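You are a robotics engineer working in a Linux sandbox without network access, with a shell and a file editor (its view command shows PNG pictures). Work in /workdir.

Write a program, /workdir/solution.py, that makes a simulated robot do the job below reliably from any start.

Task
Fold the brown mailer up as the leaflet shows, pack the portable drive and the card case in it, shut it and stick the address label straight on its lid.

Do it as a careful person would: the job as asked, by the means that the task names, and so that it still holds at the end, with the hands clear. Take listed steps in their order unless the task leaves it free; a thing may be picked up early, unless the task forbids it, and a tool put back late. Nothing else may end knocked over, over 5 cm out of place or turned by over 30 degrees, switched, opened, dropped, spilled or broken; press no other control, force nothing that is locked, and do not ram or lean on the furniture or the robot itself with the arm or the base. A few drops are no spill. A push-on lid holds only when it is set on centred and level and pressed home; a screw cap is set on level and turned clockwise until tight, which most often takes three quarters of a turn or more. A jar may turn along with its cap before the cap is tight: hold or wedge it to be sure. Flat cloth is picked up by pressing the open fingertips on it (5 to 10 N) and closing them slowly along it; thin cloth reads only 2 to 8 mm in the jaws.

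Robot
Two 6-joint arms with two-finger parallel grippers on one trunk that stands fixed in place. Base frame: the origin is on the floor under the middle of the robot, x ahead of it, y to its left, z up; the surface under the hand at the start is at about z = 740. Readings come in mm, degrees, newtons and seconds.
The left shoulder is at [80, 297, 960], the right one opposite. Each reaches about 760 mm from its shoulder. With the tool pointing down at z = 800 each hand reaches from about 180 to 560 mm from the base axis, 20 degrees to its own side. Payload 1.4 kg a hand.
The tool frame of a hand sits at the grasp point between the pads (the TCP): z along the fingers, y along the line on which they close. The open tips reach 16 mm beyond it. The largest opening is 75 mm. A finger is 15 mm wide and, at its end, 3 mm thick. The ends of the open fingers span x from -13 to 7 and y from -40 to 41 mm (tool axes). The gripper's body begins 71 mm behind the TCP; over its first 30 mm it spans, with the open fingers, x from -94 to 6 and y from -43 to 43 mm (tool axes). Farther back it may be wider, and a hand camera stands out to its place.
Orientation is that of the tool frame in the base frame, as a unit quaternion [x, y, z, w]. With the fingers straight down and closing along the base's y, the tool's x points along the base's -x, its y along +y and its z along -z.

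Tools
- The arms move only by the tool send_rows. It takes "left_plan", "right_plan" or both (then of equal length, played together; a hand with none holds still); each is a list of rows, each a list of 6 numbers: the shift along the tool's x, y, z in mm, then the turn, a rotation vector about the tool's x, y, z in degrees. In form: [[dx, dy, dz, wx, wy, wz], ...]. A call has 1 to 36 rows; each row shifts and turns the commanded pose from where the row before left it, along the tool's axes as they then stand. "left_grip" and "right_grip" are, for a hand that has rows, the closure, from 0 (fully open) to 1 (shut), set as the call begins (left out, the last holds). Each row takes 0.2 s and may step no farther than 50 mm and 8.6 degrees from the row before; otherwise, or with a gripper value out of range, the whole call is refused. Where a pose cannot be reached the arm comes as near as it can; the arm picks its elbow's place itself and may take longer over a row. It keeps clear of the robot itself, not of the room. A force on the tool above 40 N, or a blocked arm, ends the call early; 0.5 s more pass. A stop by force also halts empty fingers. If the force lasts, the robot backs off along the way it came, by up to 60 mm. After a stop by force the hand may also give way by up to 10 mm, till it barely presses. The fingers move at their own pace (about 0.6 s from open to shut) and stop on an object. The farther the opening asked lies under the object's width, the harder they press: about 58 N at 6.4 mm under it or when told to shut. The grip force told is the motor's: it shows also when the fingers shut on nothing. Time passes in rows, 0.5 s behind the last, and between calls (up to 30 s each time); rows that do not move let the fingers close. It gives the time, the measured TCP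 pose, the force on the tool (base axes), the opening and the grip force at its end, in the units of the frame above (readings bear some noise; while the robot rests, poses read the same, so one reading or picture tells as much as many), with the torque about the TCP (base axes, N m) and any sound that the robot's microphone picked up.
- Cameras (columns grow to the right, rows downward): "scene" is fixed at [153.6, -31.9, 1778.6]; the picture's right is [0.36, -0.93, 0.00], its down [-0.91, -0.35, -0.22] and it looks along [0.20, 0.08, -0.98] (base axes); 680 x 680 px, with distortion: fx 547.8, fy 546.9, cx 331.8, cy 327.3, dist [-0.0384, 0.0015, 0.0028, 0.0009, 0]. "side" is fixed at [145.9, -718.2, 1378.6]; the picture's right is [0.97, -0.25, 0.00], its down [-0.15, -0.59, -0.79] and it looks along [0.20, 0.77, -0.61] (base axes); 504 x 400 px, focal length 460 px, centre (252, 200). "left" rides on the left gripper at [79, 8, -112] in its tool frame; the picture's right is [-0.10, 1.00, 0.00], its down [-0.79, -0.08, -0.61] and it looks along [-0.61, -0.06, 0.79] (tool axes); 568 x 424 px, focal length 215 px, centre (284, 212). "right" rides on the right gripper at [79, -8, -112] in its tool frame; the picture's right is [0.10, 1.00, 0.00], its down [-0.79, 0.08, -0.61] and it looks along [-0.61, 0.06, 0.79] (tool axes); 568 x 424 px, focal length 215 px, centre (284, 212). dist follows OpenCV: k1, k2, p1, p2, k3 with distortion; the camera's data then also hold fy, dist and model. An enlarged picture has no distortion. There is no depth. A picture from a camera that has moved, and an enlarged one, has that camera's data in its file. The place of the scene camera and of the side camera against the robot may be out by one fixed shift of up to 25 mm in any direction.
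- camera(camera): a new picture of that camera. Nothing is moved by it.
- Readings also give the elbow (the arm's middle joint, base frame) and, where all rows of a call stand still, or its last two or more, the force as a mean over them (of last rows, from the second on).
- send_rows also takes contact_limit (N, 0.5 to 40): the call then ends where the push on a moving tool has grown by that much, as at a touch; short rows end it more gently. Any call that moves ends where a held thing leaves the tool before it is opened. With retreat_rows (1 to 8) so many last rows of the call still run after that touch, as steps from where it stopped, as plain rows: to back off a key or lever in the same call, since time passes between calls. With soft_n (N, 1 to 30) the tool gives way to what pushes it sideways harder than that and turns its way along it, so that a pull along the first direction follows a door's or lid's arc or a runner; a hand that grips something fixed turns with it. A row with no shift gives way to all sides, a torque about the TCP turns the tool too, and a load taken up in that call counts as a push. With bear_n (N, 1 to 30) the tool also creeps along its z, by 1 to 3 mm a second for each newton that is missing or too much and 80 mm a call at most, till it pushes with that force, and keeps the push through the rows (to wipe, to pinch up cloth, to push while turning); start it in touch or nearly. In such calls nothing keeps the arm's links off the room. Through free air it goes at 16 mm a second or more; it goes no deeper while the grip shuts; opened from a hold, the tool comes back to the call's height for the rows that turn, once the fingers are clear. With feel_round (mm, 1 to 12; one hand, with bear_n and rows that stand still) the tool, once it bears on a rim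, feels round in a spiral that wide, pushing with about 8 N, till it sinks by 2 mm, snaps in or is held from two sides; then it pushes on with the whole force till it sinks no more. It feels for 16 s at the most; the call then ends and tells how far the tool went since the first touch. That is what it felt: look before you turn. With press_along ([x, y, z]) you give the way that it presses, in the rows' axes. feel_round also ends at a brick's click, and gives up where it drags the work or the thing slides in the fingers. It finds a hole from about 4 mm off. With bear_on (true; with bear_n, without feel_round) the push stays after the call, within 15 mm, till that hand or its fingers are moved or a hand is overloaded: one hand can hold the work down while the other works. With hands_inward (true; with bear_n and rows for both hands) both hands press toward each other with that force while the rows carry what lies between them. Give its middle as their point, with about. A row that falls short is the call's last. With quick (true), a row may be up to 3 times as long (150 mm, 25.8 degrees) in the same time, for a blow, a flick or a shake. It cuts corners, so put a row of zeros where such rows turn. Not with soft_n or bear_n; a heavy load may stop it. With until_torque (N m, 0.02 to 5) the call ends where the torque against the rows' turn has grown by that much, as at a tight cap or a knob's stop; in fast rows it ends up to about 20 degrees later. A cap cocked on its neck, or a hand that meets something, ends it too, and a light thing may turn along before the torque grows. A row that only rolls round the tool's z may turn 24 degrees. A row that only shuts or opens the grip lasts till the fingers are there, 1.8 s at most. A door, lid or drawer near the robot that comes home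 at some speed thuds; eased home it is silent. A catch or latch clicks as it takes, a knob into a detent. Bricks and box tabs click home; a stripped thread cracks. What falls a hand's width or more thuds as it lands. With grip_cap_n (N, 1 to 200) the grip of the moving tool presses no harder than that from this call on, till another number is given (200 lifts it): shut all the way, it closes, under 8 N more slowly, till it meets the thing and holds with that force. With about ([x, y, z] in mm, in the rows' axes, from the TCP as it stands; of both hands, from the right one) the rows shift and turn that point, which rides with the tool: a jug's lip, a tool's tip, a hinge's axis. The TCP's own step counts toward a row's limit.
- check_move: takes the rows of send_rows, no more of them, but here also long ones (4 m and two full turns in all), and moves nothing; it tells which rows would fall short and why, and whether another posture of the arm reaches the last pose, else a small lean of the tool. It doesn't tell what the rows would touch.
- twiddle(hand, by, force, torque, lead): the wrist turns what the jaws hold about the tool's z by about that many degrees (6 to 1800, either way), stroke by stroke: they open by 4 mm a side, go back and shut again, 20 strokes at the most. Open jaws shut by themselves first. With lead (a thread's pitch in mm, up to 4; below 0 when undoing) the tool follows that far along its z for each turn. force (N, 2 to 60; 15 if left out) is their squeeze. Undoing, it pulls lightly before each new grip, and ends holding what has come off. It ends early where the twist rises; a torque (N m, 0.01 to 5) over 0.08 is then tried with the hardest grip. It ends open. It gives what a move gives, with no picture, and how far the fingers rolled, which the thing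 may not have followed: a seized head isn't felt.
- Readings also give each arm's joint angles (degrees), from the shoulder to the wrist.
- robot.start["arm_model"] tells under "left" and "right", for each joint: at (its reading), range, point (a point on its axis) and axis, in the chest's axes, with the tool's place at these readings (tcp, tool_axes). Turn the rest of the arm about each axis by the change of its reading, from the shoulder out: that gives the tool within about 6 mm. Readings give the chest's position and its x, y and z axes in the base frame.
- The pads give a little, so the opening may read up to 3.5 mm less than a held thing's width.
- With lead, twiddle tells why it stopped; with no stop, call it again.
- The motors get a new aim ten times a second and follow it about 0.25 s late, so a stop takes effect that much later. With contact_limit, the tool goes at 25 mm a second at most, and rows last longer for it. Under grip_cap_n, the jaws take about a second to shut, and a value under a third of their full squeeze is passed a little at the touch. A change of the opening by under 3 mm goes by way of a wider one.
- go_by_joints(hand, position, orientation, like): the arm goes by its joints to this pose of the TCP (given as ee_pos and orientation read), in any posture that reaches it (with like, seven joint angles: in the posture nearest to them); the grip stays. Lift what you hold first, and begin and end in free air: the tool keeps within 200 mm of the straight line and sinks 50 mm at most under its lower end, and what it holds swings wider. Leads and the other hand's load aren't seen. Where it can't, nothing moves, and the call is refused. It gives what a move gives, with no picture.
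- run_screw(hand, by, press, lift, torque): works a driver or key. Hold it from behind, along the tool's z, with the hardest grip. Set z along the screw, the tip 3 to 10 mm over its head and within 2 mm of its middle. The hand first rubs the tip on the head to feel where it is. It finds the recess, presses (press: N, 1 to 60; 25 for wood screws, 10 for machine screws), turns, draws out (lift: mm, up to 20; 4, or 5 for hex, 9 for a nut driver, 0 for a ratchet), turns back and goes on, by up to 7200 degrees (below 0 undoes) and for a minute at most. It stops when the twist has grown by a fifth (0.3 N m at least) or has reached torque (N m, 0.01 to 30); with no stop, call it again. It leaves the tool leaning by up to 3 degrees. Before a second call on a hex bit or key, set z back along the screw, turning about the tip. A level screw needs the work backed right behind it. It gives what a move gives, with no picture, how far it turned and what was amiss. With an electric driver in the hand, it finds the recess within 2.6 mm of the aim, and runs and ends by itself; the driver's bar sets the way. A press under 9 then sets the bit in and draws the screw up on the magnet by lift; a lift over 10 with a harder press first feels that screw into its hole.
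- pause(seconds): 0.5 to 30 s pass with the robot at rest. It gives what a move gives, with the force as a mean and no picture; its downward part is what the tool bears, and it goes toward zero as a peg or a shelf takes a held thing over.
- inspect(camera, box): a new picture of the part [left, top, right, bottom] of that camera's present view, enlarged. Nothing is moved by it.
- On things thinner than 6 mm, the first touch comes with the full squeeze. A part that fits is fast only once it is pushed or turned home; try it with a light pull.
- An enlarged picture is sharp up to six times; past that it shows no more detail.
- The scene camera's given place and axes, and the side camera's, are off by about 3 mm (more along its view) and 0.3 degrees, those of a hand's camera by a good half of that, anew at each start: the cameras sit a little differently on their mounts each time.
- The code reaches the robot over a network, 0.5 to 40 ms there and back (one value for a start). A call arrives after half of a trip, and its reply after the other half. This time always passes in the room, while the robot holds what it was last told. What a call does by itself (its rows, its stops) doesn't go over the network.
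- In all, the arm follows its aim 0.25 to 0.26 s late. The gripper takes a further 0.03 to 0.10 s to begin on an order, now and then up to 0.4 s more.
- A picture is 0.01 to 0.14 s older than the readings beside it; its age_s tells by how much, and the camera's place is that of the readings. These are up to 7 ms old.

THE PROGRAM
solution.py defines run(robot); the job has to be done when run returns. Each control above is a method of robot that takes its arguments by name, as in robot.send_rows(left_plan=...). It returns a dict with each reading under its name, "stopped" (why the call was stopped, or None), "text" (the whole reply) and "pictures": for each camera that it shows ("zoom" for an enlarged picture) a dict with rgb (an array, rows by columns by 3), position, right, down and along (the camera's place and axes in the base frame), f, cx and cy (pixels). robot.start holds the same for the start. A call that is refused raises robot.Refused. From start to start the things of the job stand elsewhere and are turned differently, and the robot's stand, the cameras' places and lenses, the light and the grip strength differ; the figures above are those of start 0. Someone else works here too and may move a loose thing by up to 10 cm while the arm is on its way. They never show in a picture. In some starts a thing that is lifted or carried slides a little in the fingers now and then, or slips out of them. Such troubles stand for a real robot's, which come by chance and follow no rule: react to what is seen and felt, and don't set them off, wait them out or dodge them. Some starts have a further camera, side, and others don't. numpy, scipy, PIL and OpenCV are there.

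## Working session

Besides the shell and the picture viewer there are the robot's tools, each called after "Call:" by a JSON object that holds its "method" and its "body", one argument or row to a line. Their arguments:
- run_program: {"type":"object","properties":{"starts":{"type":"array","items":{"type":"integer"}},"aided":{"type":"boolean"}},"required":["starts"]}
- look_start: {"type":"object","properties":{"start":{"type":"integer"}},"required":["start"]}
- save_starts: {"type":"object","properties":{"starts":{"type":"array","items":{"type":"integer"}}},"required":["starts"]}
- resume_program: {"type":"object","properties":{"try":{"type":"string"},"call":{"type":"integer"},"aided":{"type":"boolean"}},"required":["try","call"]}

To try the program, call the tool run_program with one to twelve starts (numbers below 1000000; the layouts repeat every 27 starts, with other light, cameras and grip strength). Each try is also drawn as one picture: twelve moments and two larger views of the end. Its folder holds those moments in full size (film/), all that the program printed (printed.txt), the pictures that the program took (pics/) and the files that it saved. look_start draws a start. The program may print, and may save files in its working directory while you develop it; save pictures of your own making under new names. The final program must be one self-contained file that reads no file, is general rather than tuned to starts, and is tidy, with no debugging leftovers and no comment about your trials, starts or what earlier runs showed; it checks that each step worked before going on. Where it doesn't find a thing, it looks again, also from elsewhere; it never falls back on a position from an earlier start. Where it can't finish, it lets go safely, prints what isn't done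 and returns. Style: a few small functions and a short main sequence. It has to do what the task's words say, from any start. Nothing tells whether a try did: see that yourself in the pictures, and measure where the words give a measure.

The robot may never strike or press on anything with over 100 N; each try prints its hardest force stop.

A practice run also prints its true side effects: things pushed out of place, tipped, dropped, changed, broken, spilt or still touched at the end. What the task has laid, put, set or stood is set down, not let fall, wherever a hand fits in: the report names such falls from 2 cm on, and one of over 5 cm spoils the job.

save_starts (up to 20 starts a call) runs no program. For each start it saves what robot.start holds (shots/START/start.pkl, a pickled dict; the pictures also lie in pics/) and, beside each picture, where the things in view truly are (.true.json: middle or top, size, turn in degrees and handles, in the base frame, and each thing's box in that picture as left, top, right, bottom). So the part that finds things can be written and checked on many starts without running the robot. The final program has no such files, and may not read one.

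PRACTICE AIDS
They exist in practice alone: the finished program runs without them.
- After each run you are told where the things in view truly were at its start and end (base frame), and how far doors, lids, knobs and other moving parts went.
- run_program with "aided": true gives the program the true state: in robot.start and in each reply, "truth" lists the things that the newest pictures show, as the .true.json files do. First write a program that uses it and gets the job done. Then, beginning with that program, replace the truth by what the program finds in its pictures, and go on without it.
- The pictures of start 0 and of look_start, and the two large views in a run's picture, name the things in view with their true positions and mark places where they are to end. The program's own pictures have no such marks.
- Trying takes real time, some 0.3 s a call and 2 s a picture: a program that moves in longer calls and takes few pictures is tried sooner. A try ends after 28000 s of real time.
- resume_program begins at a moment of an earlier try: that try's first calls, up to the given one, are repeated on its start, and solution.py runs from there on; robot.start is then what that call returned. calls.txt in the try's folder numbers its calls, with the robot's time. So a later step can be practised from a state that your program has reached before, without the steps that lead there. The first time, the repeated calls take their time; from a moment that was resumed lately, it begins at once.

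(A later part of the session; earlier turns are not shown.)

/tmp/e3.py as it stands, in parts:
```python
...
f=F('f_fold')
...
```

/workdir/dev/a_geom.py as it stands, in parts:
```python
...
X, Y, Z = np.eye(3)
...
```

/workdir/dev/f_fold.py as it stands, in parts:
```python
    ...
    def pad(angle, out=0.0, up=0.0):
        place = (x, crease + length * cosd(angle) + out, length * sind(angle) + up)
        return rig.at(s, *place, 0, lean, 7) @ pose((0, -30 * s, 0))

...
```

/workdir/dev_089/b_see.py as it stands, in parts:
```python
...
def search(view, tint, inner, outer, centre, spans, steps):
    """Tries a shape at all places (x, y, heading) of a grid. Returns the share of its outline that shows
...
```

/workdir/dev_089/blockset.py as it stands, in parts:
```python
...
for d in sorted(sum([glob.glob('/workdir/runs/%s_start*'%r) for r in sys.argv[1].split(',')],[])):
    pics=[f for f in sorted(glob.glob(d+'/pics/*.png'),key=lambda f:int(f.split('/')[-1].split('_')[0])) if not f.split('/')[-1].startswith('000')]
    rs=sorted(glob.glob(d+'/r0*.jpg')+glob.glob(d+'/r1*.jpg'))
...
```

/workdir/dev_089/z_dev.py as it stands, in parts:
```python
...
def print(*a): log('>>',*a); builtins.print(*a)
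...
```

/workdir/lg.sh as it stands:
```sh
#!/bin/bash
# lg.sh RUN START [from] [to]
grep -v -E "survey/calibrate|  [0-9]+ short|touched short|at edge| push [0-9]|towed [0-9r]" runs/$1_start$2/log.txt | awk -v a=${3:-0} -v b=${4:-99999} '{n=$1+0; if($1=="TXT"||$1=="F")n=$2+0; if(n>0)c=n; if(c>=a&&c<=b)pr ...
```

```bash
cd /workdir && diff -q solution.py final_090.py; for s in 111 112 113 116 117 120 121 124 125 128 129 130; do echo "== $s: $(cat runs/090_start$s/printed.txt | cut -c1-200)"; done; ls runs/090_start116 runs/090_start116/film; ls runs/090_start116/pics | wc -l; head -5 runs/090_start116/calls.txt
```

```text
== 111: 
== 112: 
== 113: 
== 116: Backing off, as stopped in row 1 (left hand): the held thing left the tool; the commanded pose is now the measured one.
== 117: 
== 120: Backing off, as stopped in row 1 (left hand): the held thing left the tool; the commanded pose is now the measured one.
== 121: 
== 124: Backing off, as stopped in row 18 (left hand): the force on the tool passed its limit at 40 N (the readings are from after the stop); the commanded pose is now the measured one.
== 125: 
== 128: 
== 129: 
== 130: 
runs/090_start116:
calls.txt
film
film.png
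pics
printed.txt
solution.py

runs/090_start116/film:
00_0s.png
01_42s.png
02_74s.png
03_123s.png
04_197s.png
05_311s.png
06_495s.png
07_685s.png
08_843s.png
09_1038s.png
10_1278s.png
11_1541s.png
346
1 1.8 s send_rows
2 1.8 s camera
3 4.8 s send_rows
4 7.6 s send_rows
5 7.6 s camera
```

View /workdir/runs/090_start116/film.png

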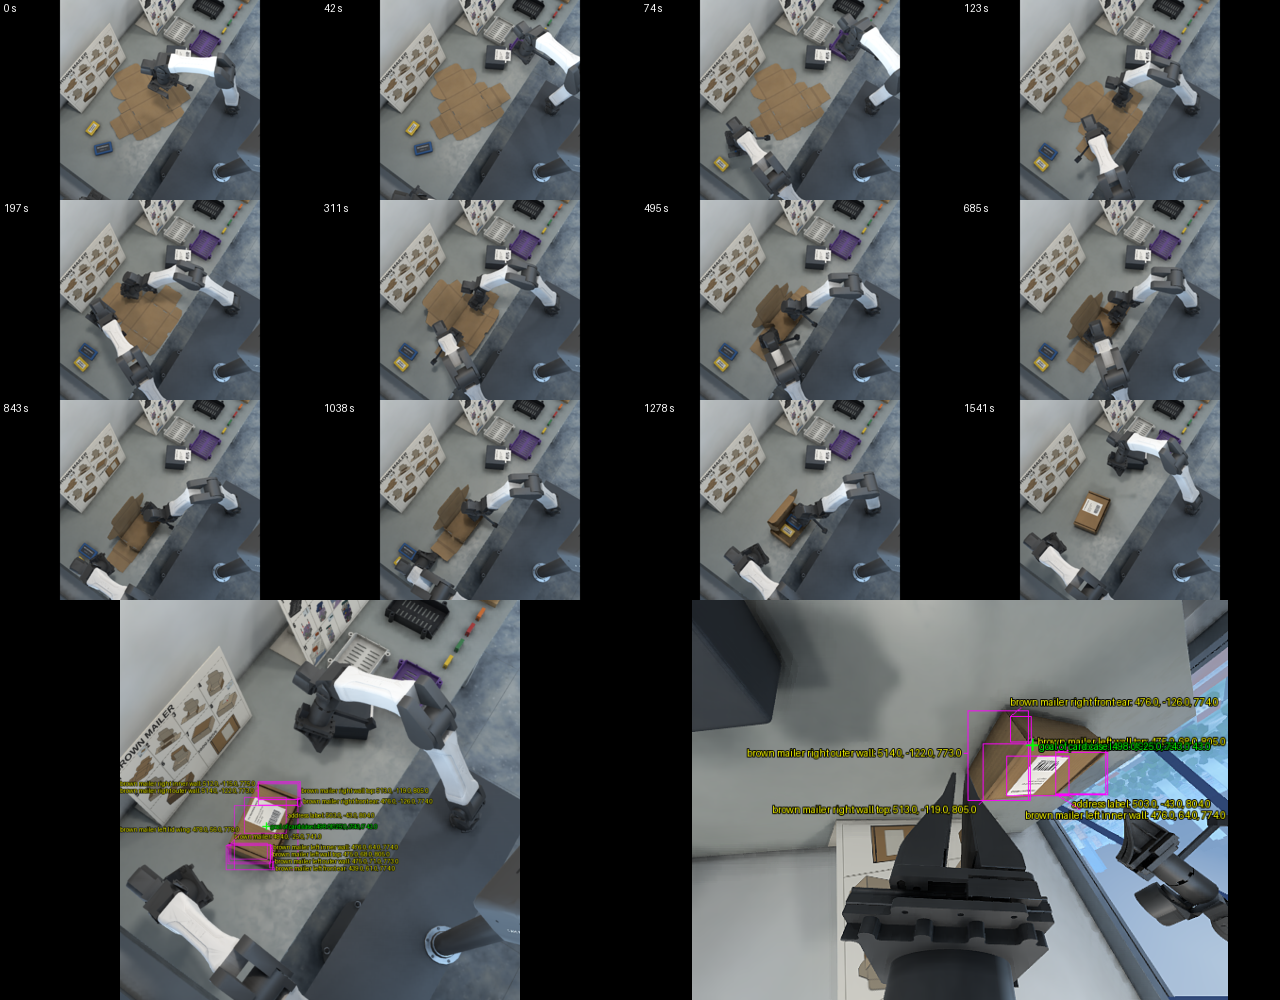

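```bash
cd /workdir && ls runs/090_start116/pics | tail -14; cat runs/090_start116/calls.txt | tail -12; grep -c . runs/090_start116/calls.txt; cat v.py; cat mont.py
```

```text
969_right.json
969_right.png
970_zoom.json
970_zoom.png
975_left.json
975_left.png
976_right.json
976_right.png
977_zoom.json
977_zoom.png
979_right.json
979_right.png
987_right.json
987_right.png
968 1525.2 s send_rows
969 1528.9 s send_rows
970 1532.6 s send_rows
971 1536.4 s send_rows
972 1537.9 s send_rows
973 1538.8 s send_rows
974 1540.7 s send_rows
975 1540.7 s camera
976 1540.8 s camera
977 1540.8 s inspect
978 1541.1 s camera
979 1541.2 s inspect
979
"""v.py run pattern cols scale: montage of a run's saved pictures"""
import sys,glob,cv2,numpy as np
d=sorted(glob.glob('/workdir/runs/%03d_start%s'%(int(sys.argv[1].split(':')[0]),(sys.argv[1].split(':')+['*'])[1])))[0]
fs=sum([sorted(glob.glob(d+'/'+p+'.jpg')) for p in sys.argv[2].split(',')],[]); cols=int(sys.argv[3]); W=int(sys.argv[4]); ims=[]
for f in fs:
    i=cv2.imread(f); i=cv2.resize(i,None,fx=W/i.shape[1],fy=W/i.shape[1],interpolation=cv2.INTER_AREA); cv2.putText(i,f.split('/')[-1][:-4],(3,14),0,0.45,(0,255,255),1); ims.append(i)
rows=[ims[k:k+cols] for k in range(0,len(ims),cols)]
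M=np.vstack([np.hstack([np.pad(i,((0,max(j.shape[0] for j in r)-i.shape[0]),(0,0),(0,0))) for i in r]+[np.zeros((max(j.shape[0] for j in r),W*(cols-len(r)),3),np.uint8)]) for r in rows])
cv2.imwrite('/workdir/m.png',M)
import sys,cv2,numpy as np
def mont(files,out,cols,scale=1.0):
    ims=[cv2.imread(f) for f in files]
    ims=[cv2.resize(i,None,fx=scale,fy=scale,interpolation=cv2.INTER_AREA if scale<1 else cv2.INTER_CUBIC) for i in ims]
    h=max(i.shape[0] for i in ims); w=max(i.shape[1] for i in ims)
    rows=(len(ims)+cols-1)//cols
    M=np.zeros((rows*h,cols*w,3),np.uint8)
    for k,i in enumerate(ims):
        cv2.putText(i,'/'.join(files[k].split('/')[-3:]).replace('pics/','')[-32:],(3,14),0,0.45,(0,255,255),1)
        M[k//cols*h:k//cols*h+i.shape[0],k%cols*w:k%cols*w+i.shape[1]]=i
    cv2.imwrite(out,M)
if __name__=='__main__':
    mont(sys.argv[4:],sys.argv[1],int(sys.argv[2]),float(sys.argv[3]))
```

```bash
cd /workdir && cat > ends.py <<'EOF'
"""ends.py RUN: the last enlarged scene picture of each try, and the one after packing"""
import sys,glob,cv2,numpy as np,re
run=int(sys.argv[1]); tiles=[]; packs=[]
num=lambda f:int(re.match(r'\d+',f.split('/')[-1])[0])
for d in sorted(glob.glob('/workdir/runs/%03d_start*'%run)):
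    zs=sorted(glob.glob(d+'/pics/*_zoom.png'),key=num)
    def tile(f,crop=1.0):
        i=cv2.imread(f).astype(np.float32); i=np.clip(i*120/i.mean(),0,255).astype(np.uint8)
        h,w=i.shape[:2]; c=int(min(h,w)*crop/2); i=i[h//2-c:h//2+c,w//2-c:w//2+c]
        i=cv2.resize(i,(380,380),interpolation=cv2.INTER_AREA); cv2.putText(i,d.split('_')[-1]+' '+f.split('/')[-1][:-4],(3,14),0,0.5,(0,255,255),1); return i
    tiles.append(tile(zs[-1]))
    def score(f):
        i=cv2.imread(f).astype(np.float32); h,w=i.shape[:2]; i=i[int(h*.33):int(h*.67),int(w*.33):int(w*.67)]; l=np.log(i+6)
        return min(((l[...,0]-l[...,2])>0.5).mean(),((1.7*l[...,1]-0.7*l[...,2]-l[...,0])>0.5).mean())
    packs.append(tile(max(zs[len(zs)//2:],key=score),0.5))
for name,t in (('m.png',tiles),('m2.png',packs)):
    t=t+[np.zeros_like(t[0])]*(-len(t)%4)
    cv2.imwrite('/workdir/'+name,np.vstack([np.hstack(t[k:k+4]) for k in range(0,len(t),4)]))
EOF
python3 ends.py 90
```

```text
(no output)
```

View /workdir/m.png

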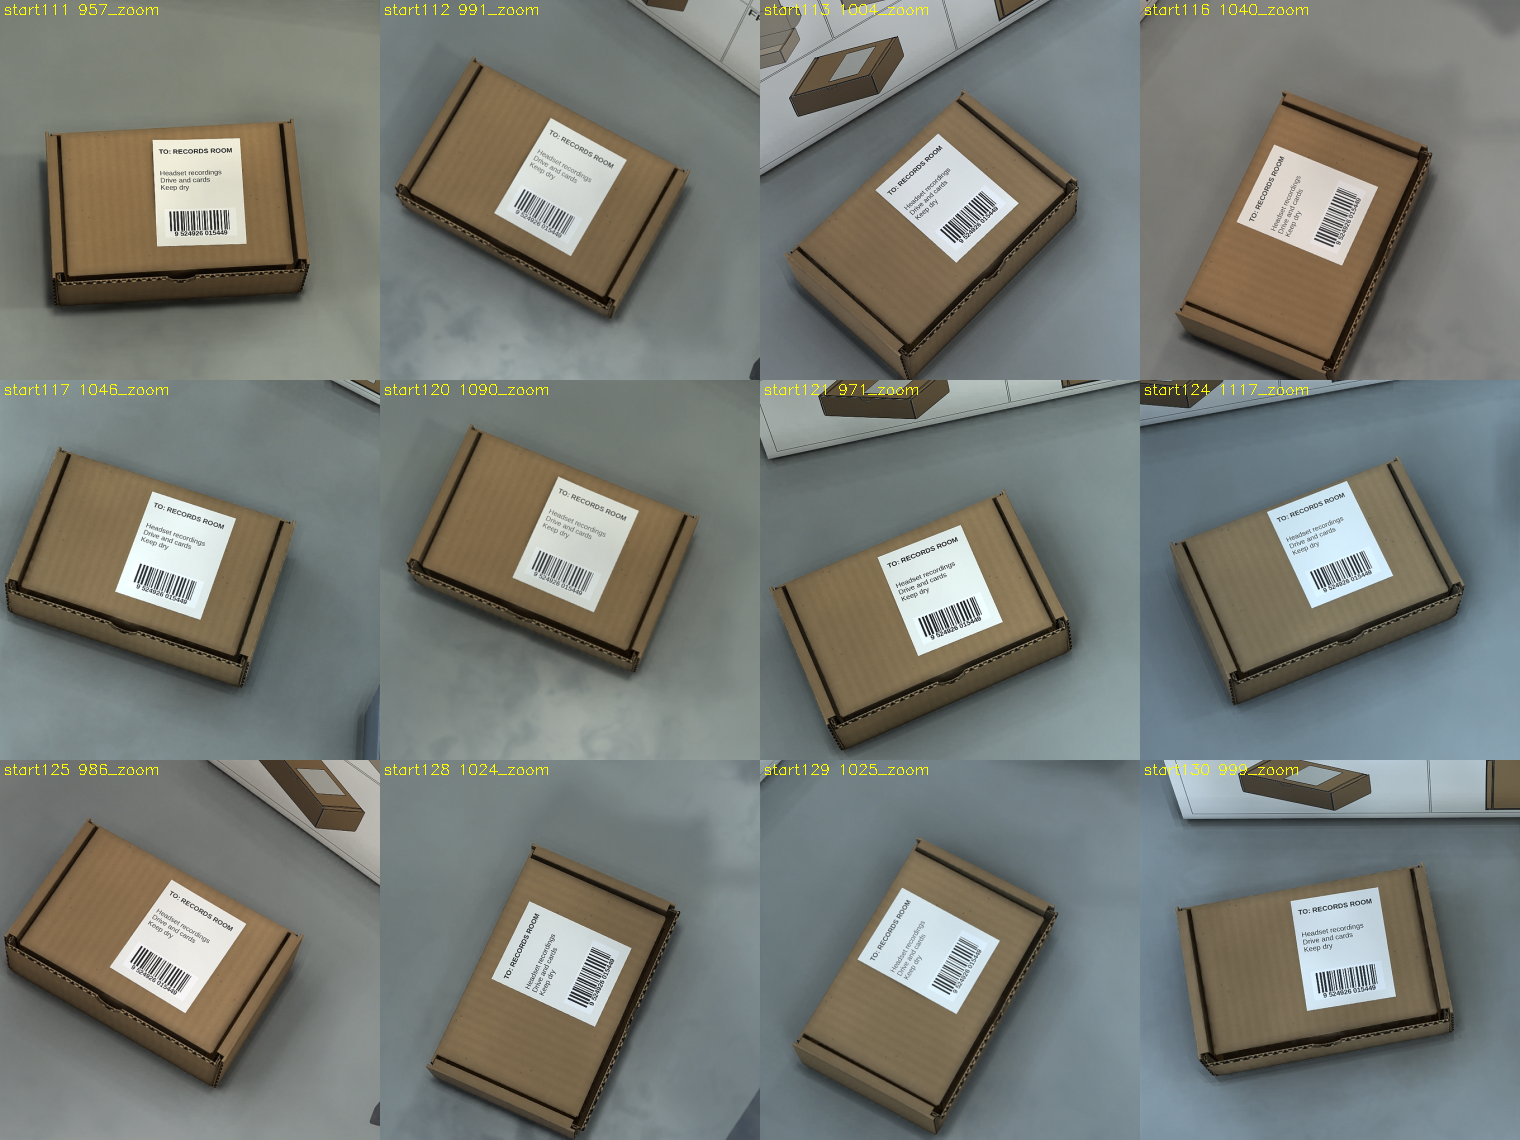

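View /workdir/m2.png

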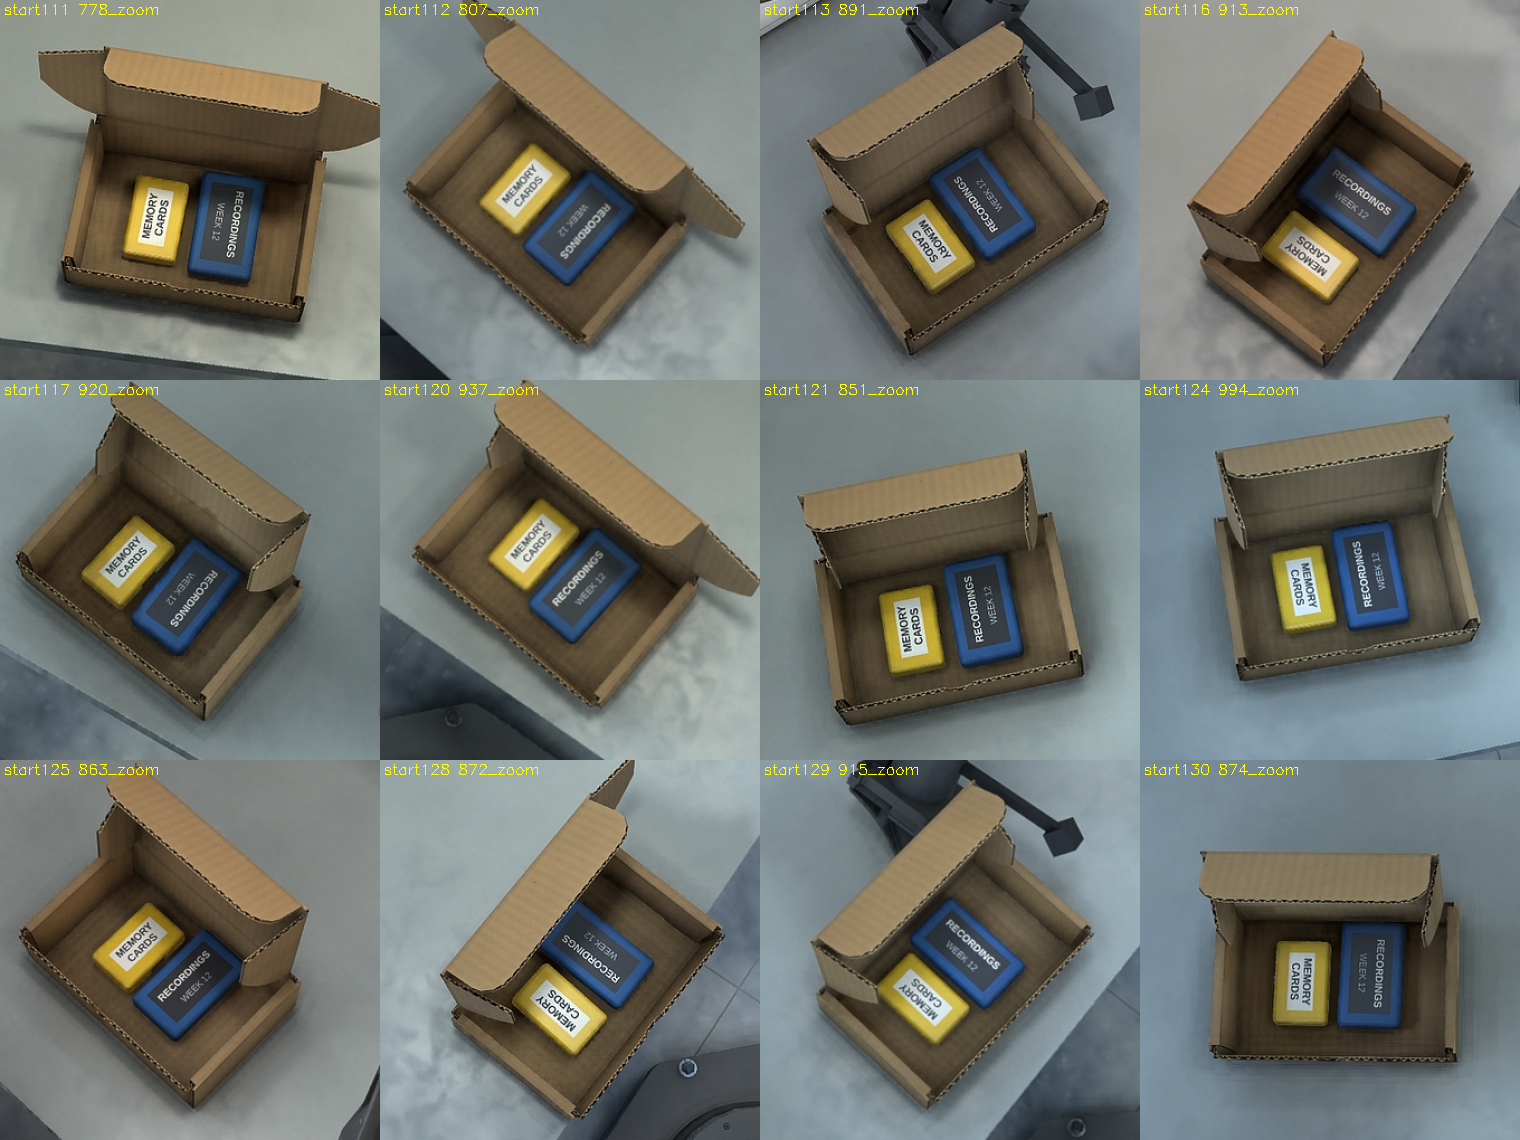

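```bash
cd /workdir && cat > seq.py <<'EOF'
"""seq.py RUN:START kind from to cols width [every]: montage of the program's pictures"""
import sys,glob,cv2,numpy as np,re
r,s=sys.argv[1].split(':'); d='/workdir/runs/%03d_start%s'%(int(r),s)
num=lambda f:int(re.match(r'\d+',f.split('/')[-1])[0])
fs=[f for f in sorted(glob.glob(d+'/pics/*.png'),key=num) if re.search(sys.argv[2],f.split('/')[-1]) and int(sys.argv[3])<=num(f)<=int(sys.argv[4])][::int((sys.argv+[1])[7])]
cols,W=int(sys.argv[5]),int(sys.argv[6]); ims=[]
for f in fs:
    i=cv2.imread(f).astype(np.float32); i=np.clip(i*115/i.mean(),0,255).astype(np.uint8)
    i=cv2.resize(i,None,fx=W/i.shape[1],fy=W/i.shape[1],interpolation=cv2.INTER_AREA); cv2.putText(i,f.split('/')[-1][:-4],(3,14),0,0.45,(0,255,255),1); ims.append(i)
rows=[ims[k:k+cols] for k in range(0,len(ims),cols)]
cv2.imwrite('/workdir/m.png',np.vstack([np.hstack([np.pad(i,((0,max(j.shape[0] for j in r)-i.shape[0]),(0,0),(0,0))) for i in r]+[np.zeros((max(j.shape[0] for j in r),W*(cols-len(r)),3),np.uint8)]) for r in rows]))
print(len(fs))
EOF
python3 seq.py 90:124 zoom 0 1200 10 160
```

```text
64
```

View /workdir/m.png

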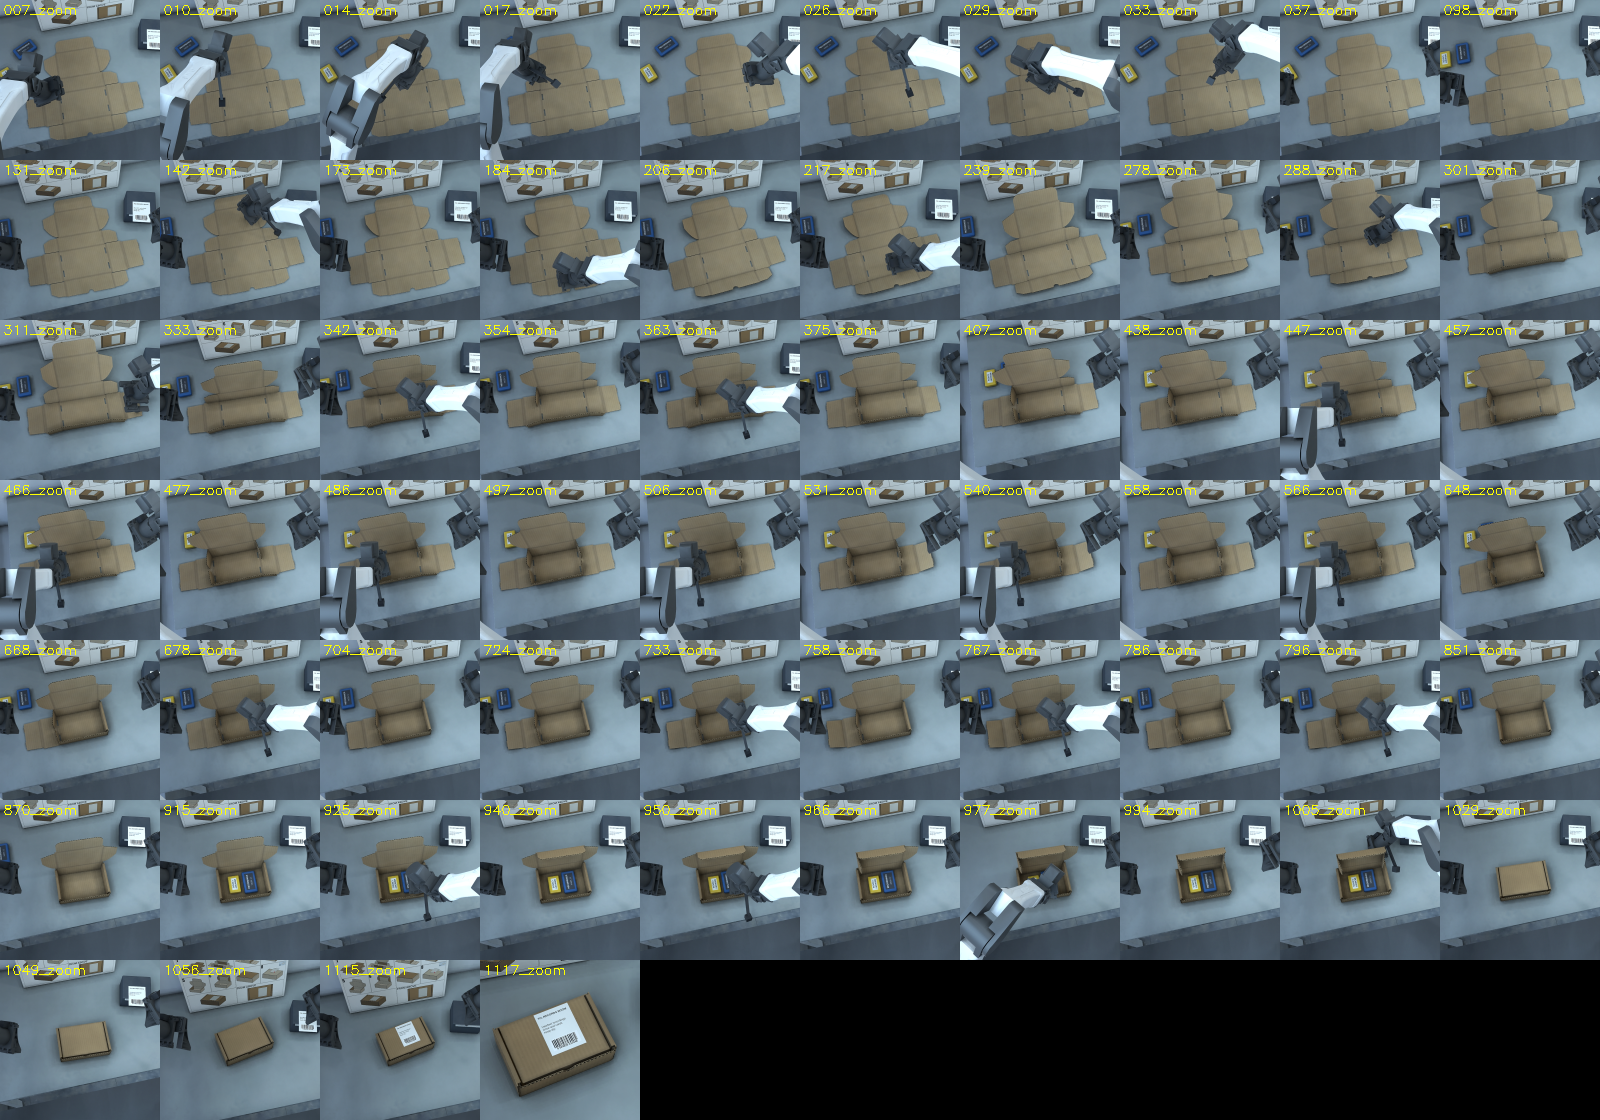

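```bash
cd /workdir && cat > cl.py <<'EOF'
"""cl.py RUN:START from to: call durations"""
import sys
r,s=sys.argv[1].split(':'); L=[l.split() for l in open('/workdir/runs/%03d_start%s/calls.txt'%(int(r),s))]
t=0; out=[]; extra=0
for l in L:
    n=int(l[0]); d=float(l[1])-t; t=float(l[1])
    if int(sys.argv[2])<=n<=int(sys.argv[3]): out.append({'send_rows':'%.1f'%d,'camera':'C','inspect':'Z(%d)\n'%n,'pause':'P%.0f'%d}[l[3]])
print(' '.join(out))
EOF
python3 cl.py 90:124 30 1060
```

```text
C C Z(32)
 2.3 C 1.0 C 1.3 C 1.5 C 4.3 C 1.0 C 1.1 1.1 2.3 3.8 0.7 0.8 0.7 0.7 0.7 0.8 1.7 1.3 1.4 C 0.9 C 2.3 C 0.9 C 1.2 1.1 2.4 2.1 0.7 0.7 0.8 0.7 0.7 0.7 0.8 1.7 1.3 1.3 C 1.0 C 2.2 C C Z(85)
 3.6 1.0 0.7 0.7 0.7 0.8 0.7 3.3 1.0 0.7 0.7 0.8 0.7 0.7 0.8 2.5 1.1 0.7 0.8 0.7 1.3 1.2 1.1 1.1 1.1 2.8 C C Z(114)
 3.4 1.0 0.7 0.7 0.8 0.7 0.7 1.5 C Z(124)
 2.6 0.7 0.7 0.8 0.7 0.7 0.8 0.7 0.7 2.2 2.4 0.9 1.0 1.1 0.9 0.9 1.2 0.9 1.2 P4 3.0 2.1 1.2 2.0 C C Z(151)
 5.0 0.9 0.7 0.8 0.7 0.7 0.7 1.0 C Z(161)
 2.6 1.7 2.9 1.2 1.3 1.5 1.6 1.3 P6 2.2 1.5 0.9 1.9 1.4 1.3 2.7 C C Z(180)
 4.7 1.0 0.7 0.7 0.7 0.8 0.7 1.3 C Z(190)
 2.8 1.7 3.1 1.1 1.3 1.3 1.3 1.4 1.3 0.8 P10 2.7 1.3 1.4 1.7 1.1 2.8 C C Z(210)
 4.6 0.9 0.7 0.8 0.7 0.7 0.7 0.8 3.3 0.9 0.8 0.7 0.7 0.8 0.7 0.7 2.2 1.5 1.1 1.0 0.7 0.7 0.8 0.7 0.7 0.8 0.7 1.2 1.2 1.1 1.1 1.1 2.8 C C Z(246)
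 4.8 0.9 0.7 0.7 0.8 0.7 0.7 1.1 C Z(256)
 3.6 5.2 P30 1.9 1.4 1.7 1.1 3.4 C C Z(267)
 4.5 0.9 0.8 0.7 0.7 0.7 1.0 C Z(276)
 2.2 1.5 3.7 1.6 1.3 1.5 1.1 1.1 1.1 1.7 0.8 P30 2.9 1.4 1.3 1.3 1.1 3.0 C C Z(297)
 3.9 1.0 0.7 0.7 0.7 0.8 1.3 C Z(306)
 4.5 4.7 P26 3.4 1.7 1.1 3.2 C C Z(316)
 4.0 0.9 0.7 0.7 0.8 0.7 1.3 C Z(325)
 4.0 5.1 P26 3.4 1.7 1.1 2.8 C C Z(335)
 4.9 1.0 0.7 0.7 0.7 0.7 0.8 0.7 3.1 1.0 0.7 0.7 0.8 0.7 0.7 0.7 3.4 0.9 0.7 0.8 0.7 0.7 1.4 1.1 1.1 1.1 1.2 2.7 C C Z(366)
 4.2 0.9 0.7 0.7 0.8 0.7 0.7 0.8 3.3 0.9 0.8 0.7 0.7 0.7 0.8 0.7 0.8 1.0 0.8 0.8 0.7 0.9 1.1 1.2 1.1 1.1 2.8 C C Z(396)
 3.4 0.9 0.7 0.7 0.8 0.7 1.4 C Z(405)
 4.6 1.5 2.7 1.4 2.5 3.2 C C Z(414)
 4.1 1.0 0.7 0.7 0.7 0.8 1.3 C Z(423)
 4.4 4.7 P26 3.4 1.7 1.1 3.2 C C Z(433)
 4.0 1.0 0.7 0.7 0.7 0.8 1.4 C Z(442)
 4.0 5.0 P26 3.3 1.7 1.2 2.7 C C Z(452)
 4.1 1.0 0.7 0.7 0.7 0.8 1.3 C Z(461)
 2.6 0.8 0.7 0.7 0.7 0.8 1.9 2.0 0.9 0.9 1.1 1.0 1.1 1.1 1.0 0.9 P4 2.6 1.7 1.1 2.1 C C Z(485)
 4.1 0.9 0.7 0.8 0.7 0.7 1.5 C Z(494)
 2.0 3.2 0.7 0.7 0.8 0.7 0.7 0.9 P26 1.4 1.1 1.7 1.1 2.0 C C Z(511)
 3.8 0.9 0.7 0.8 0.7 1.3 C Z(519)
 2.4 0.7 0.7 0.8 0.7 0.7 0.7 0.8 1.7 0.9 1.3 1.2 1.3 1.4 2.7 1.7 1.8 1.1 1.9 1.7 1.1 0.9 1.0 1.9 1.5 1.9 0.7 1.5 1.2 1.1 1.1 P4 1.5 P7 3.7 1.9 2.0 1.1 1.1 1.1 P4 1.8 P6 3.1 1.9 2.0 1.1 1.1 1.5 P4 1.5 P6 3.1 2.2 1.9 1.1 1.4 1.1 P4 1.7 P6 3.2 1.9 1.9 1.1 1.2 1.1 1.1 P4 1.5 P6 1.7 1.7 1.2 1.1 2.3 C C Z(598)
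 5.3 1.0 0.7 0.7 0.7 0.8 0.7 1.0 0.8 3.1 0.9 0.8 1.1 1.1 1.2 2.9 C C Z(617)
 3.4 0.9 0.7 0.8 0.7 0.7 0.7 1.4 C Z(627)
 2.6 0.7 0.8 0.7 0.7 0.7 0.8 0.7 1.8 1.7 0.9 0.9 1.2 0.9 1.1 1.1 1.2 0.9 P4 2.6 1.9 1.1 2.0 C C Z(653)
 5.1 0.9 0.7 0.8 0.7 0.7 0.7 0.9 0.8 1.1 0.8 0.7 0.9 1.2 1.1 3.1 C C Z(672)
 3.4 0.9 0.8 0.7 0.7 0.8 1.3 C Z(681)
 2.6 0.7 0.8 0.7 0.7 0.7 0.8 0.7 1.8 1.7 0.9 0.9 1.2 0.9 1.1 1.2 1.1 P4 2.6 1.9 1.1 2.0 C C Z(706)
 4.0 1.0 0.7 0.7 0.8 0.7 1.3 C Z(715)
 1.9 3.0 0.7 0.8 0.7 0.7 0.7 0.8 0.7 P26 1.3 1.2 1.9 1.1 2.1 C C Z(733)
 3.8 1.0 0.7 0.7 0.7 0.8 0.7 1.3 C Z(743)
 2.3 0.8 0.7 0.7 0.8 0.7 0.7 0.7 0.8 1.5 0.9 1.2 1.1 1.5 1.3 2.6 1.7 2.0 1.1 1.9 1.6 0.9 0.9 0.9 1.6 0.9 0.9 1.9 1.2 1.1 1.2 1.2 1.1 P4 1.5 P6 4.4 1.7 1.9 1.1 1.2 1.1 P4 1.5 P6 1.8 1.7 1.1 1.2 2.4 C C Z(796)
 5.3 0.9 0.7 0.8 0.7 0.7 0.8 0.9 1.3 2.4 1.1 0.7 1.2 1.1 1.1 3.0 C C Z(815)
 2.7 2.8 C 0.9 C 1.1 1.1 2.4 7.3 0.7 0.8 0.7 0.7 0.7 0.8 0.7 2.1 1.4 1.1 C 2.0 2.4 C 0.9 C 1.2 1.1 2.3 7.0 0.7 0.7 0.7 0.8 0.7 0.7 0.8 1.7 1.4 1.0 C 1.8 C C Z(859)
 1.9 2.5 0.9 0.8 0.7 0.7 0.8 1.3 C Z(869)
 3.5 1.6 2.5 3.3 2.2 1.7 3.4 2.3 1.8 1.1 2.1 1.6 C C Z(884)
 3.0 2.5 0.9 0.8 0.7 0.7 1.3 C Z(893)
 3.4 3.6 1.5 1.1 1.6 0.9 P20 3.6 2.9 1.7 1.2 2.1 1.7 C C Z(909)
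 3.1 2.6 0.9 0.7 0.8 0.7 0.7 0.8 1.1 C Z(920)
 3.2 3.5 1.6 1.2 0.9 1.0 P20 3.5 2.8 1.5 1.1 2.2 1.5 C C Z(936)
 4.5 0.8 0.7 0.7 0.7 0.8 0.7 0.7 1.2 C Z(947)
 3.1 4.1 2.1 2.2 1.5 1.5 1.4 0.9 0.9 1.4 1.5 0.9 0.7 P20 3.2 2.7 1.7 0.8 1.5 1.5 C C Z(970)
 3.6 0.7 0.8 0.7 0.7 0.8 0.7 0.7 0.7 0.7 0.8 0.7 1.7 P10 1.6 0.9 1.7 C C Z(990)
 2.5 4.2 1.9 2.2 C C Z(997)
 3.0 C 3.5 0.9 0.7 1.8 6.3 4.3 C 3.2 1.1 0.8 3.5 2.2 0.7 0.8 0.7 0.7 0.8 0.7 0.7 0.7 0.8 0.7 0.7 1.7 1.4 4.8 4.3 1.6 0.7 1.2 0.7 0.7 0.7 0.8 0.7 0.7 0.7 0.8 0.7 0.7 0.7 0.8 1.7 3.7 4.2 3.7 3.7 3.8 3.7 3.8 1.5 0.9 1.9 C C Z(1055)
 C Z(1057)
```

```bash
cd /workdir && ./lg.sh 089 88 40 110 | cut -c1-220 | head -60; grep -h "label" runs/089_start*/log.txt | tail -30 | cut -c1-200
```

```text
40 label scene 0.87 [ 417.3 -412.   -12. ] true ([419.0, -412.0, 815.0], -104.0)
== 1 making room 40 t=47 real 56 cpu 7
40 card case goal 25.50 [560. 338.   0.] true ([461.0, 330.0, 748.0], -52.0)
42 card case 1 0.94 [461.2 325.3 -52. ] true ([461.0, 330.0, 748.0], -52.0)
44 card case 1 0.93 [461.8 326.  -52. ] true ([461.0, 330.0, 748.0], -52.0)
47 gripped l at 356 193 6 -86 -2 28 lag 0 2 -0 F 0 1 1 w 45.1
56 set l at 444 146 2 -34 -23 16 lag 1 4 -1 F -1 0 2 w 52.2
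59 card case 1 0.95 [558.6 340.   -1. ] true ([559.0, 341.0, 748.0], -1.0)
61 card case 1 0.95 [558.6 340.7  -1. ] true ([559.0, 341.0, 748.0], -1.0)
61 drive goal 24.11 [570. 268.   0.] true ([301.0, 253.0, 749.0], -35.0)
63 drive 1 0.94 [300.6 250.  -34. ] true ([301.0, 253.0, 749.0], -35.0)
65 drive 1 0.93 [299.9 251.4 -34. ] true ([301.0, 253.0, 749.0], -35.0)
  TXT 67 set_aside/carry stopped in row 3 (left hand): the force on the tool passed its limit at 40 N (the readings are from after the stop); the commanded pose is now th
>> Backing off, as stopped in row 3 (left hand): the force on the tool passed its limit at 40 N (the readings are from after the stop); the commanded pose is now the meas
68 stuck  box 273 -33 34 err -0 -3 -0  
71 drive goal 24.11 [570. 268.   0.] true ([301.0, 253.0, 749.0], -35.0)
73 drive 1 0.93 [299.9 250.8 -34. ] true ([301.0, 253.0, 749.0], -35.0)
75 drive 1 0.93 [299.8 249.5 -34. ] true ([301.0, 253.0, 749.0], -35.0)
  TXT 77 set_aside/carry stopped in row 3 (left hand): the force on the tool passed its limit at 40 N (the readings are from after the stop); the commanded pose is now th
>> Backing off, as stopped in row 3 (left hand): the force on the tool passed its limit at 40 N (the readings are from after the stop); the commanded pose is now the meas
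78 stuck  box 273 -33 34 err -0 -3 -0  
80 drive goal 24.11 [570. 268.   0.] true ([301.0, 253.0, 749.0], -35.0)
82 drive 1 0.93 [300.5 251.6 -34. ] true ([301.0, 253.0, 749.0], -35.0)
84 drive 1 0.93 [299.8 251.  -34. ] true ([301.0, 253.0, 749.0], -35.0)
88 gripped l at 182 220 10 -68 2 31 lag -4 2 -2 F -0 4 10 w 55.5
95 set l at 414 86 10 -34 -23 16 lag 1 1 -3 F -1 1 2 w 60.4
98 drive 1 0.94 [571.3 267.4   2. ] true ([572.0, 268.0, 749.0], 2.0)
100 drive 1 0.94 [569.3 265.4   2. ] true ([572.0, 268.0, 749.0], 2.0)
104 look clear_bench q0.96 box 272 -33 34 err -1 -3 -0  
== 2 raising the front and back walls 104 t=120 real 134 cpu 16
== 9 pressing the label on 883 t=1391 real 1795 cpu 59
910 look press_label q0.95 box 493 -27 11 err -1 -3 -1 tR=79(seen 70) tL=79(seen 71) feR=90(seen 102) beL=90(seen 83) wR=100(seen 91) wL=102(seen 92) feL=90(seen 109) 
912 label on lid 0.77 [5.9 3.4 0. ] true ([504.0, -42.0, 804.0], -79.0)
40 label scene 0.81 [ 606.7 -419.3  -28. ] true ([607.0, -422.0, 815.0], -118.0)
== 8 laying the label on the lid 864 t=1311 real 1715 cpu 60
871 look stick_label/bring q0.92 box 494 -22 11 err -0 1 0 tL=87(seen 71) tR=84(seen 66) feR=90(seen 83) iL=92(seen 100) oR=90(seen 94) wL=100(seen 92) iR=96(seen 104) wR=102(seen 91) 
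873 label -1 0.86 [ 606.6 -423.3  -28. ] true ([607.0, -422.0, 815.0], -118.0)
877   round label F[0, 1] w[74.5, 30.5]  box 494 -22 11 err -0 1 0 lid=91 flap=88 
880 label left on feeder -0.20 [ 616.5 -438.8  -37. ] true ([573.0, -406.0, 872.0], -118.0)
== 9 pressing the label on 905 t=1374 real 1800 cpu 61
932 look press_label q0.93 box 494 -25 11 err 0 0 0 tL=87(seen 71) tR=84(seen 66) feR=90(seen 83) oR=90(seen 95) iR=96(seen 104) iL=92(seen 100) wR=102(seen 91) wL=100(seen 92) 
934 label on lid 0.74 [3.2 1.9 0. ] true ([502.0, -43.0, 804.0], -79.0)
40 label scene 0.76 [ 376.7 -400.    18. ] true ([379.0, -401.0, 815.0], -73.0)
== 8 laying the label on the lid 983 t=1517 real 1983 cpu 67
990 look stick_label/bring q0.92 box 492 -23 11 err -1 -2 -1 tL=85(seen 73) tR=81(seen 69) feR=90(seen 86) iL=94(seen 99) wL=99(seen 92) feL=90(seen 83) iR=98(seen 103) 
992 label -1 0.88 [ 375.4 -404.7   18. ] true ([379.0, -401.0, 815.0], -73.0)
996   round label F[0, 0] w[74.9, 30.1]  box 492 -23 11 err -1 -2 -1 lid=91 flap=88 
999 label left on feeder -0.18 [ 390.9 -402.2    0. ] true ([342.0, -414.0, 869.0], -74.0)
== 9 pressing the label on 1024 t=1581 real 2075 cpu 69
1051 look press_label q0.93 box 493 -24 11 err -0 -2 -1 tR=81(seen 70) tL=85(seen 73) feR=90(seen 86) iR=98(seen 103) iL=94(seen 99) wR=102(seen 91) wL=99(seen 92) 
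1053 label on lid 0.69 [ 6.  4. -2.] true ([504.0, -40.0, 804.0], -80.0)
40 label scene 0.89 [ 489.3 -302.7  -34. ] true ([491.0, -303.0, 815.0], -124.0)
== 8 laying the label on the lid 999 t=1515 real 1985 cpu 66
1006 look stick_label/bring q0.93 box 492 -25 11 err -0 0 0 tL=82(seen 70) tR=81(seen 69) feR=90(seen 83) beL=90(seen 85) wL=100(seen 91) wR=101(seen 91) 
1008 label -1 0.92 [ 490.  -302.7  -34. ] true ([491.0, -303.0, 815.0], -124.0)
1014   round label F[0, 0] w[74.9, 30.4]  box 492 -25 11 err -0 0 0  
1017 label left on feeder 0.17 [ 504.8 -313.3  -35. ] true ([454.0, -283.0, 867.0], -126.0)
== 9 pressing the label on 1042 t=1578 real 2085 cpu 68
1069 look press_label q0.93 box 492 -26 11 err 0 0 -0 tR=81(seen 70) tL=82(seen 70) feR=90(seen 83) beL=90(seen 85) wR=101(seen 91) wL=100(seen 91) 
1071 label on lid 0.79 [ 1.5 -3.9 -1. ] true ([497.0, -48.0, 804.0], -80.0)
```

```bash
cd /workdir && cat > st.py <<'EOF'
"""st.py RUN: pauses between looks, as a trace of the steps"""
import sys,glob
for d in sorted(glob.glob('/workdir/runs/%03d_start*'%int(sys.argv[1]))):
    t=0; seg=[]; out=[]
    for l in map(str.split,open(d+'/calls.txt')):
        dt=float(l[1])-t; t=float(l[1])
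        if l[3]=='pause': seg.append(dt)
        if l[3]=='inspect' and seg:
            out.append('LATCH%d'%(len(seg)//2) if len(seg)>1 else 'scoop' if seg[0]<5.2 else 'tip' if seg[0]<8 else '%d'%(5*int(seg[0]/5))); seg=[]
    print(d[-3:],' '.join(out))
EOF
python3 st.py 90; python3 st.py 89; grep -h "label on lid" runs/08[89]_start*/log.txt | cut -c1-60
```

```text
111 scoop tip 10 30 30 25 25 25 25 scoop 25 LATCH2 scoop LATCH3 20 20 20 10
112 scoop tip 10 30 30 25 25 25 25 scoop LATCH2 scoop LATCH1 20 20 20 10
113 scoop scoop tip 10 30 30 25 25 25 25 scoop LATCH3 scoop LATCH1 20 20 20 10
116 scoop tip 10 30 30 25 25 25 25 scoop LATCH4 scoop scoop 25 LATCH2 20 20 20 10
117 scoop tip 10 30 30 25 25 25 25 scoop 25 LATCH2 scoop 25 LATCH3 20 20 20 10
120 scoop scoop tip 10 30 30 25 25 25 25 scoop 25 LATCH2 scoop scoop 25 LATCH2 20 20 20 10
121 scoop tip 10 30 30 25 25 25 25 scoop LATCH2 scoop 25 LATCH3 20 20 20 10
124 scoop tip 10 30 30 25 25 25 25 scoop 25 LATCH5 scoop scoop 25 LATCH2 20 20 20 10
125 scoop tip 10 30 30 25 25 25 25 scoop LATCH2 scoop scoop 25 LATCH3 20 20 20 10
128 scoop tip 10 30 30 25 25 25 25 scoop scoop 25 LATCH3 scoop LATCH2 20 20 20 10
129 scoop tip 10 30 30 25 25 25 25 scoop 25 LATCH2 scoop 25 LATCH2 20 20 20 10
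130 scoop tip 10 30 30 25 25 25 25 scoop LATCH2 scoop 25 LATCH2 20 20 20 10
100 scoop tip 10 30 30 25 25 25 25 scoop 25 LATCH2 scoop scoop 25 LATCH2 20 20 20 10
106 scoop tip 10 30 30 25 25 25 25 scoop 25 LATCH2 scoop 25 LATCH2 20 20 20 10
t81 scoop scoop tip 10 30 30 25 25 25 25 scoop 25 LATCH2 scoop 25 LATCH2 20 20 20 10
t82 scoop scoop tip 10 30 30 25 25 25 25 scoop 25 LATCH2 scoop scoop LATCH2 20 20 20 10
t83 scoop scoop tip 10 30 30 25 25 25 25 scoop 25 LATCH4 scoop LATCH2 20 20 20 10
t87 scoop tip 10 30 30 25 25 25 25 scoop 25 LATCH3 scoop 25 LATCH3 20 20 20 10
t88 scoop tip 10 30 30 25 25 25 25 scoop 25 LATCH3 scoop scoop 25 LATCH3 20 20 20 20 10
t91 scoop scoop tip 10 30 30 25 25 25 25 scoop 25 LATCH2 scoop scoop 25 LATCH1 20 20 20 10
t92 scoop tip 10 30 30 25 25 25 25 scoop 25 LATCH2 scoop LATCH2 20 20 20 10
t95 scoop tip 10 30 30 25 25 25 25 scoop LATCH2 scoop scoop LATCH2 20 20 20 10
t96 scoop scoop tip 10 30 30 25 25 25 25 scoop 25 LATCH2 scoop scoop 25 LATCH2 20 20 20 10
t99 scoop tip 10 30 30 25 25 25 25 scoop 25 LATCH2 scoop scoop 25 LATCH2 20 20 20 10
925 label on lid 0.75 [ 0.7  0.6 -1. ] true ([500.0, -43.0, 
1031 label on lid 0.74 [ 2.7  1.4 -2. ] true ([498.0, -44.0,
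948 label on lid 0.79 [ 3.9  2.  -1. ] true ([501.0, -42.0, 
1010 label on lid 0.79 [ 1.4  1.3 -1. ] true ([502.0, -45.0,
953 label on lid 0.63 [ 1.3 -2.   2. ] true ([498.0, -47.0, 
1042 label on lid 0.76 [ 2.8 -3.5 -1. ] true ([498.0, -48.0,
1033 label on lid 0.77 [-1.9  2.  -2. ] true ([499.0, -45.0,
992 label on lid 0.77 [ 3.9  1.3 -1. ] true ([502.0, -44.0, 
1177 label on lid 0.78 [ 6.  -0.7 -2. ] true ([503.0, -45.0,
1071 label on lid 0.78 [ 7.3  0.6 -3. ] true ([500.0, -45.0,
1083 label on lid 0.78 [6.6 4.  1. ] true ([502.0, -41.0, 80
1101 label on lid 0.75 [ 1.4  0.  -1. ] true ([499.0, -47.0,
1315 label on lid 0.76 [-2.1  3.3 -1. ] true ([497.0, -39.0,
1079 label on lid 0.77 [ 1.9  4.  -1. ] true ([499.0, -39.0,
912 label on lid 0.77 [5.9 3.4 0. ] true ([504.0, -42.0, 804
934 label on lid 0.74 [3.2 1.9 0. ] true ([502.0, -43.0, 804
1053 label on lid 0.69 [ 6.  4. -2.] true ([504.0, -40.0, 80
1071 label on lid 0.79 [ 1.5 -3.9 -1. ] true ([497.0, -48.0,
```

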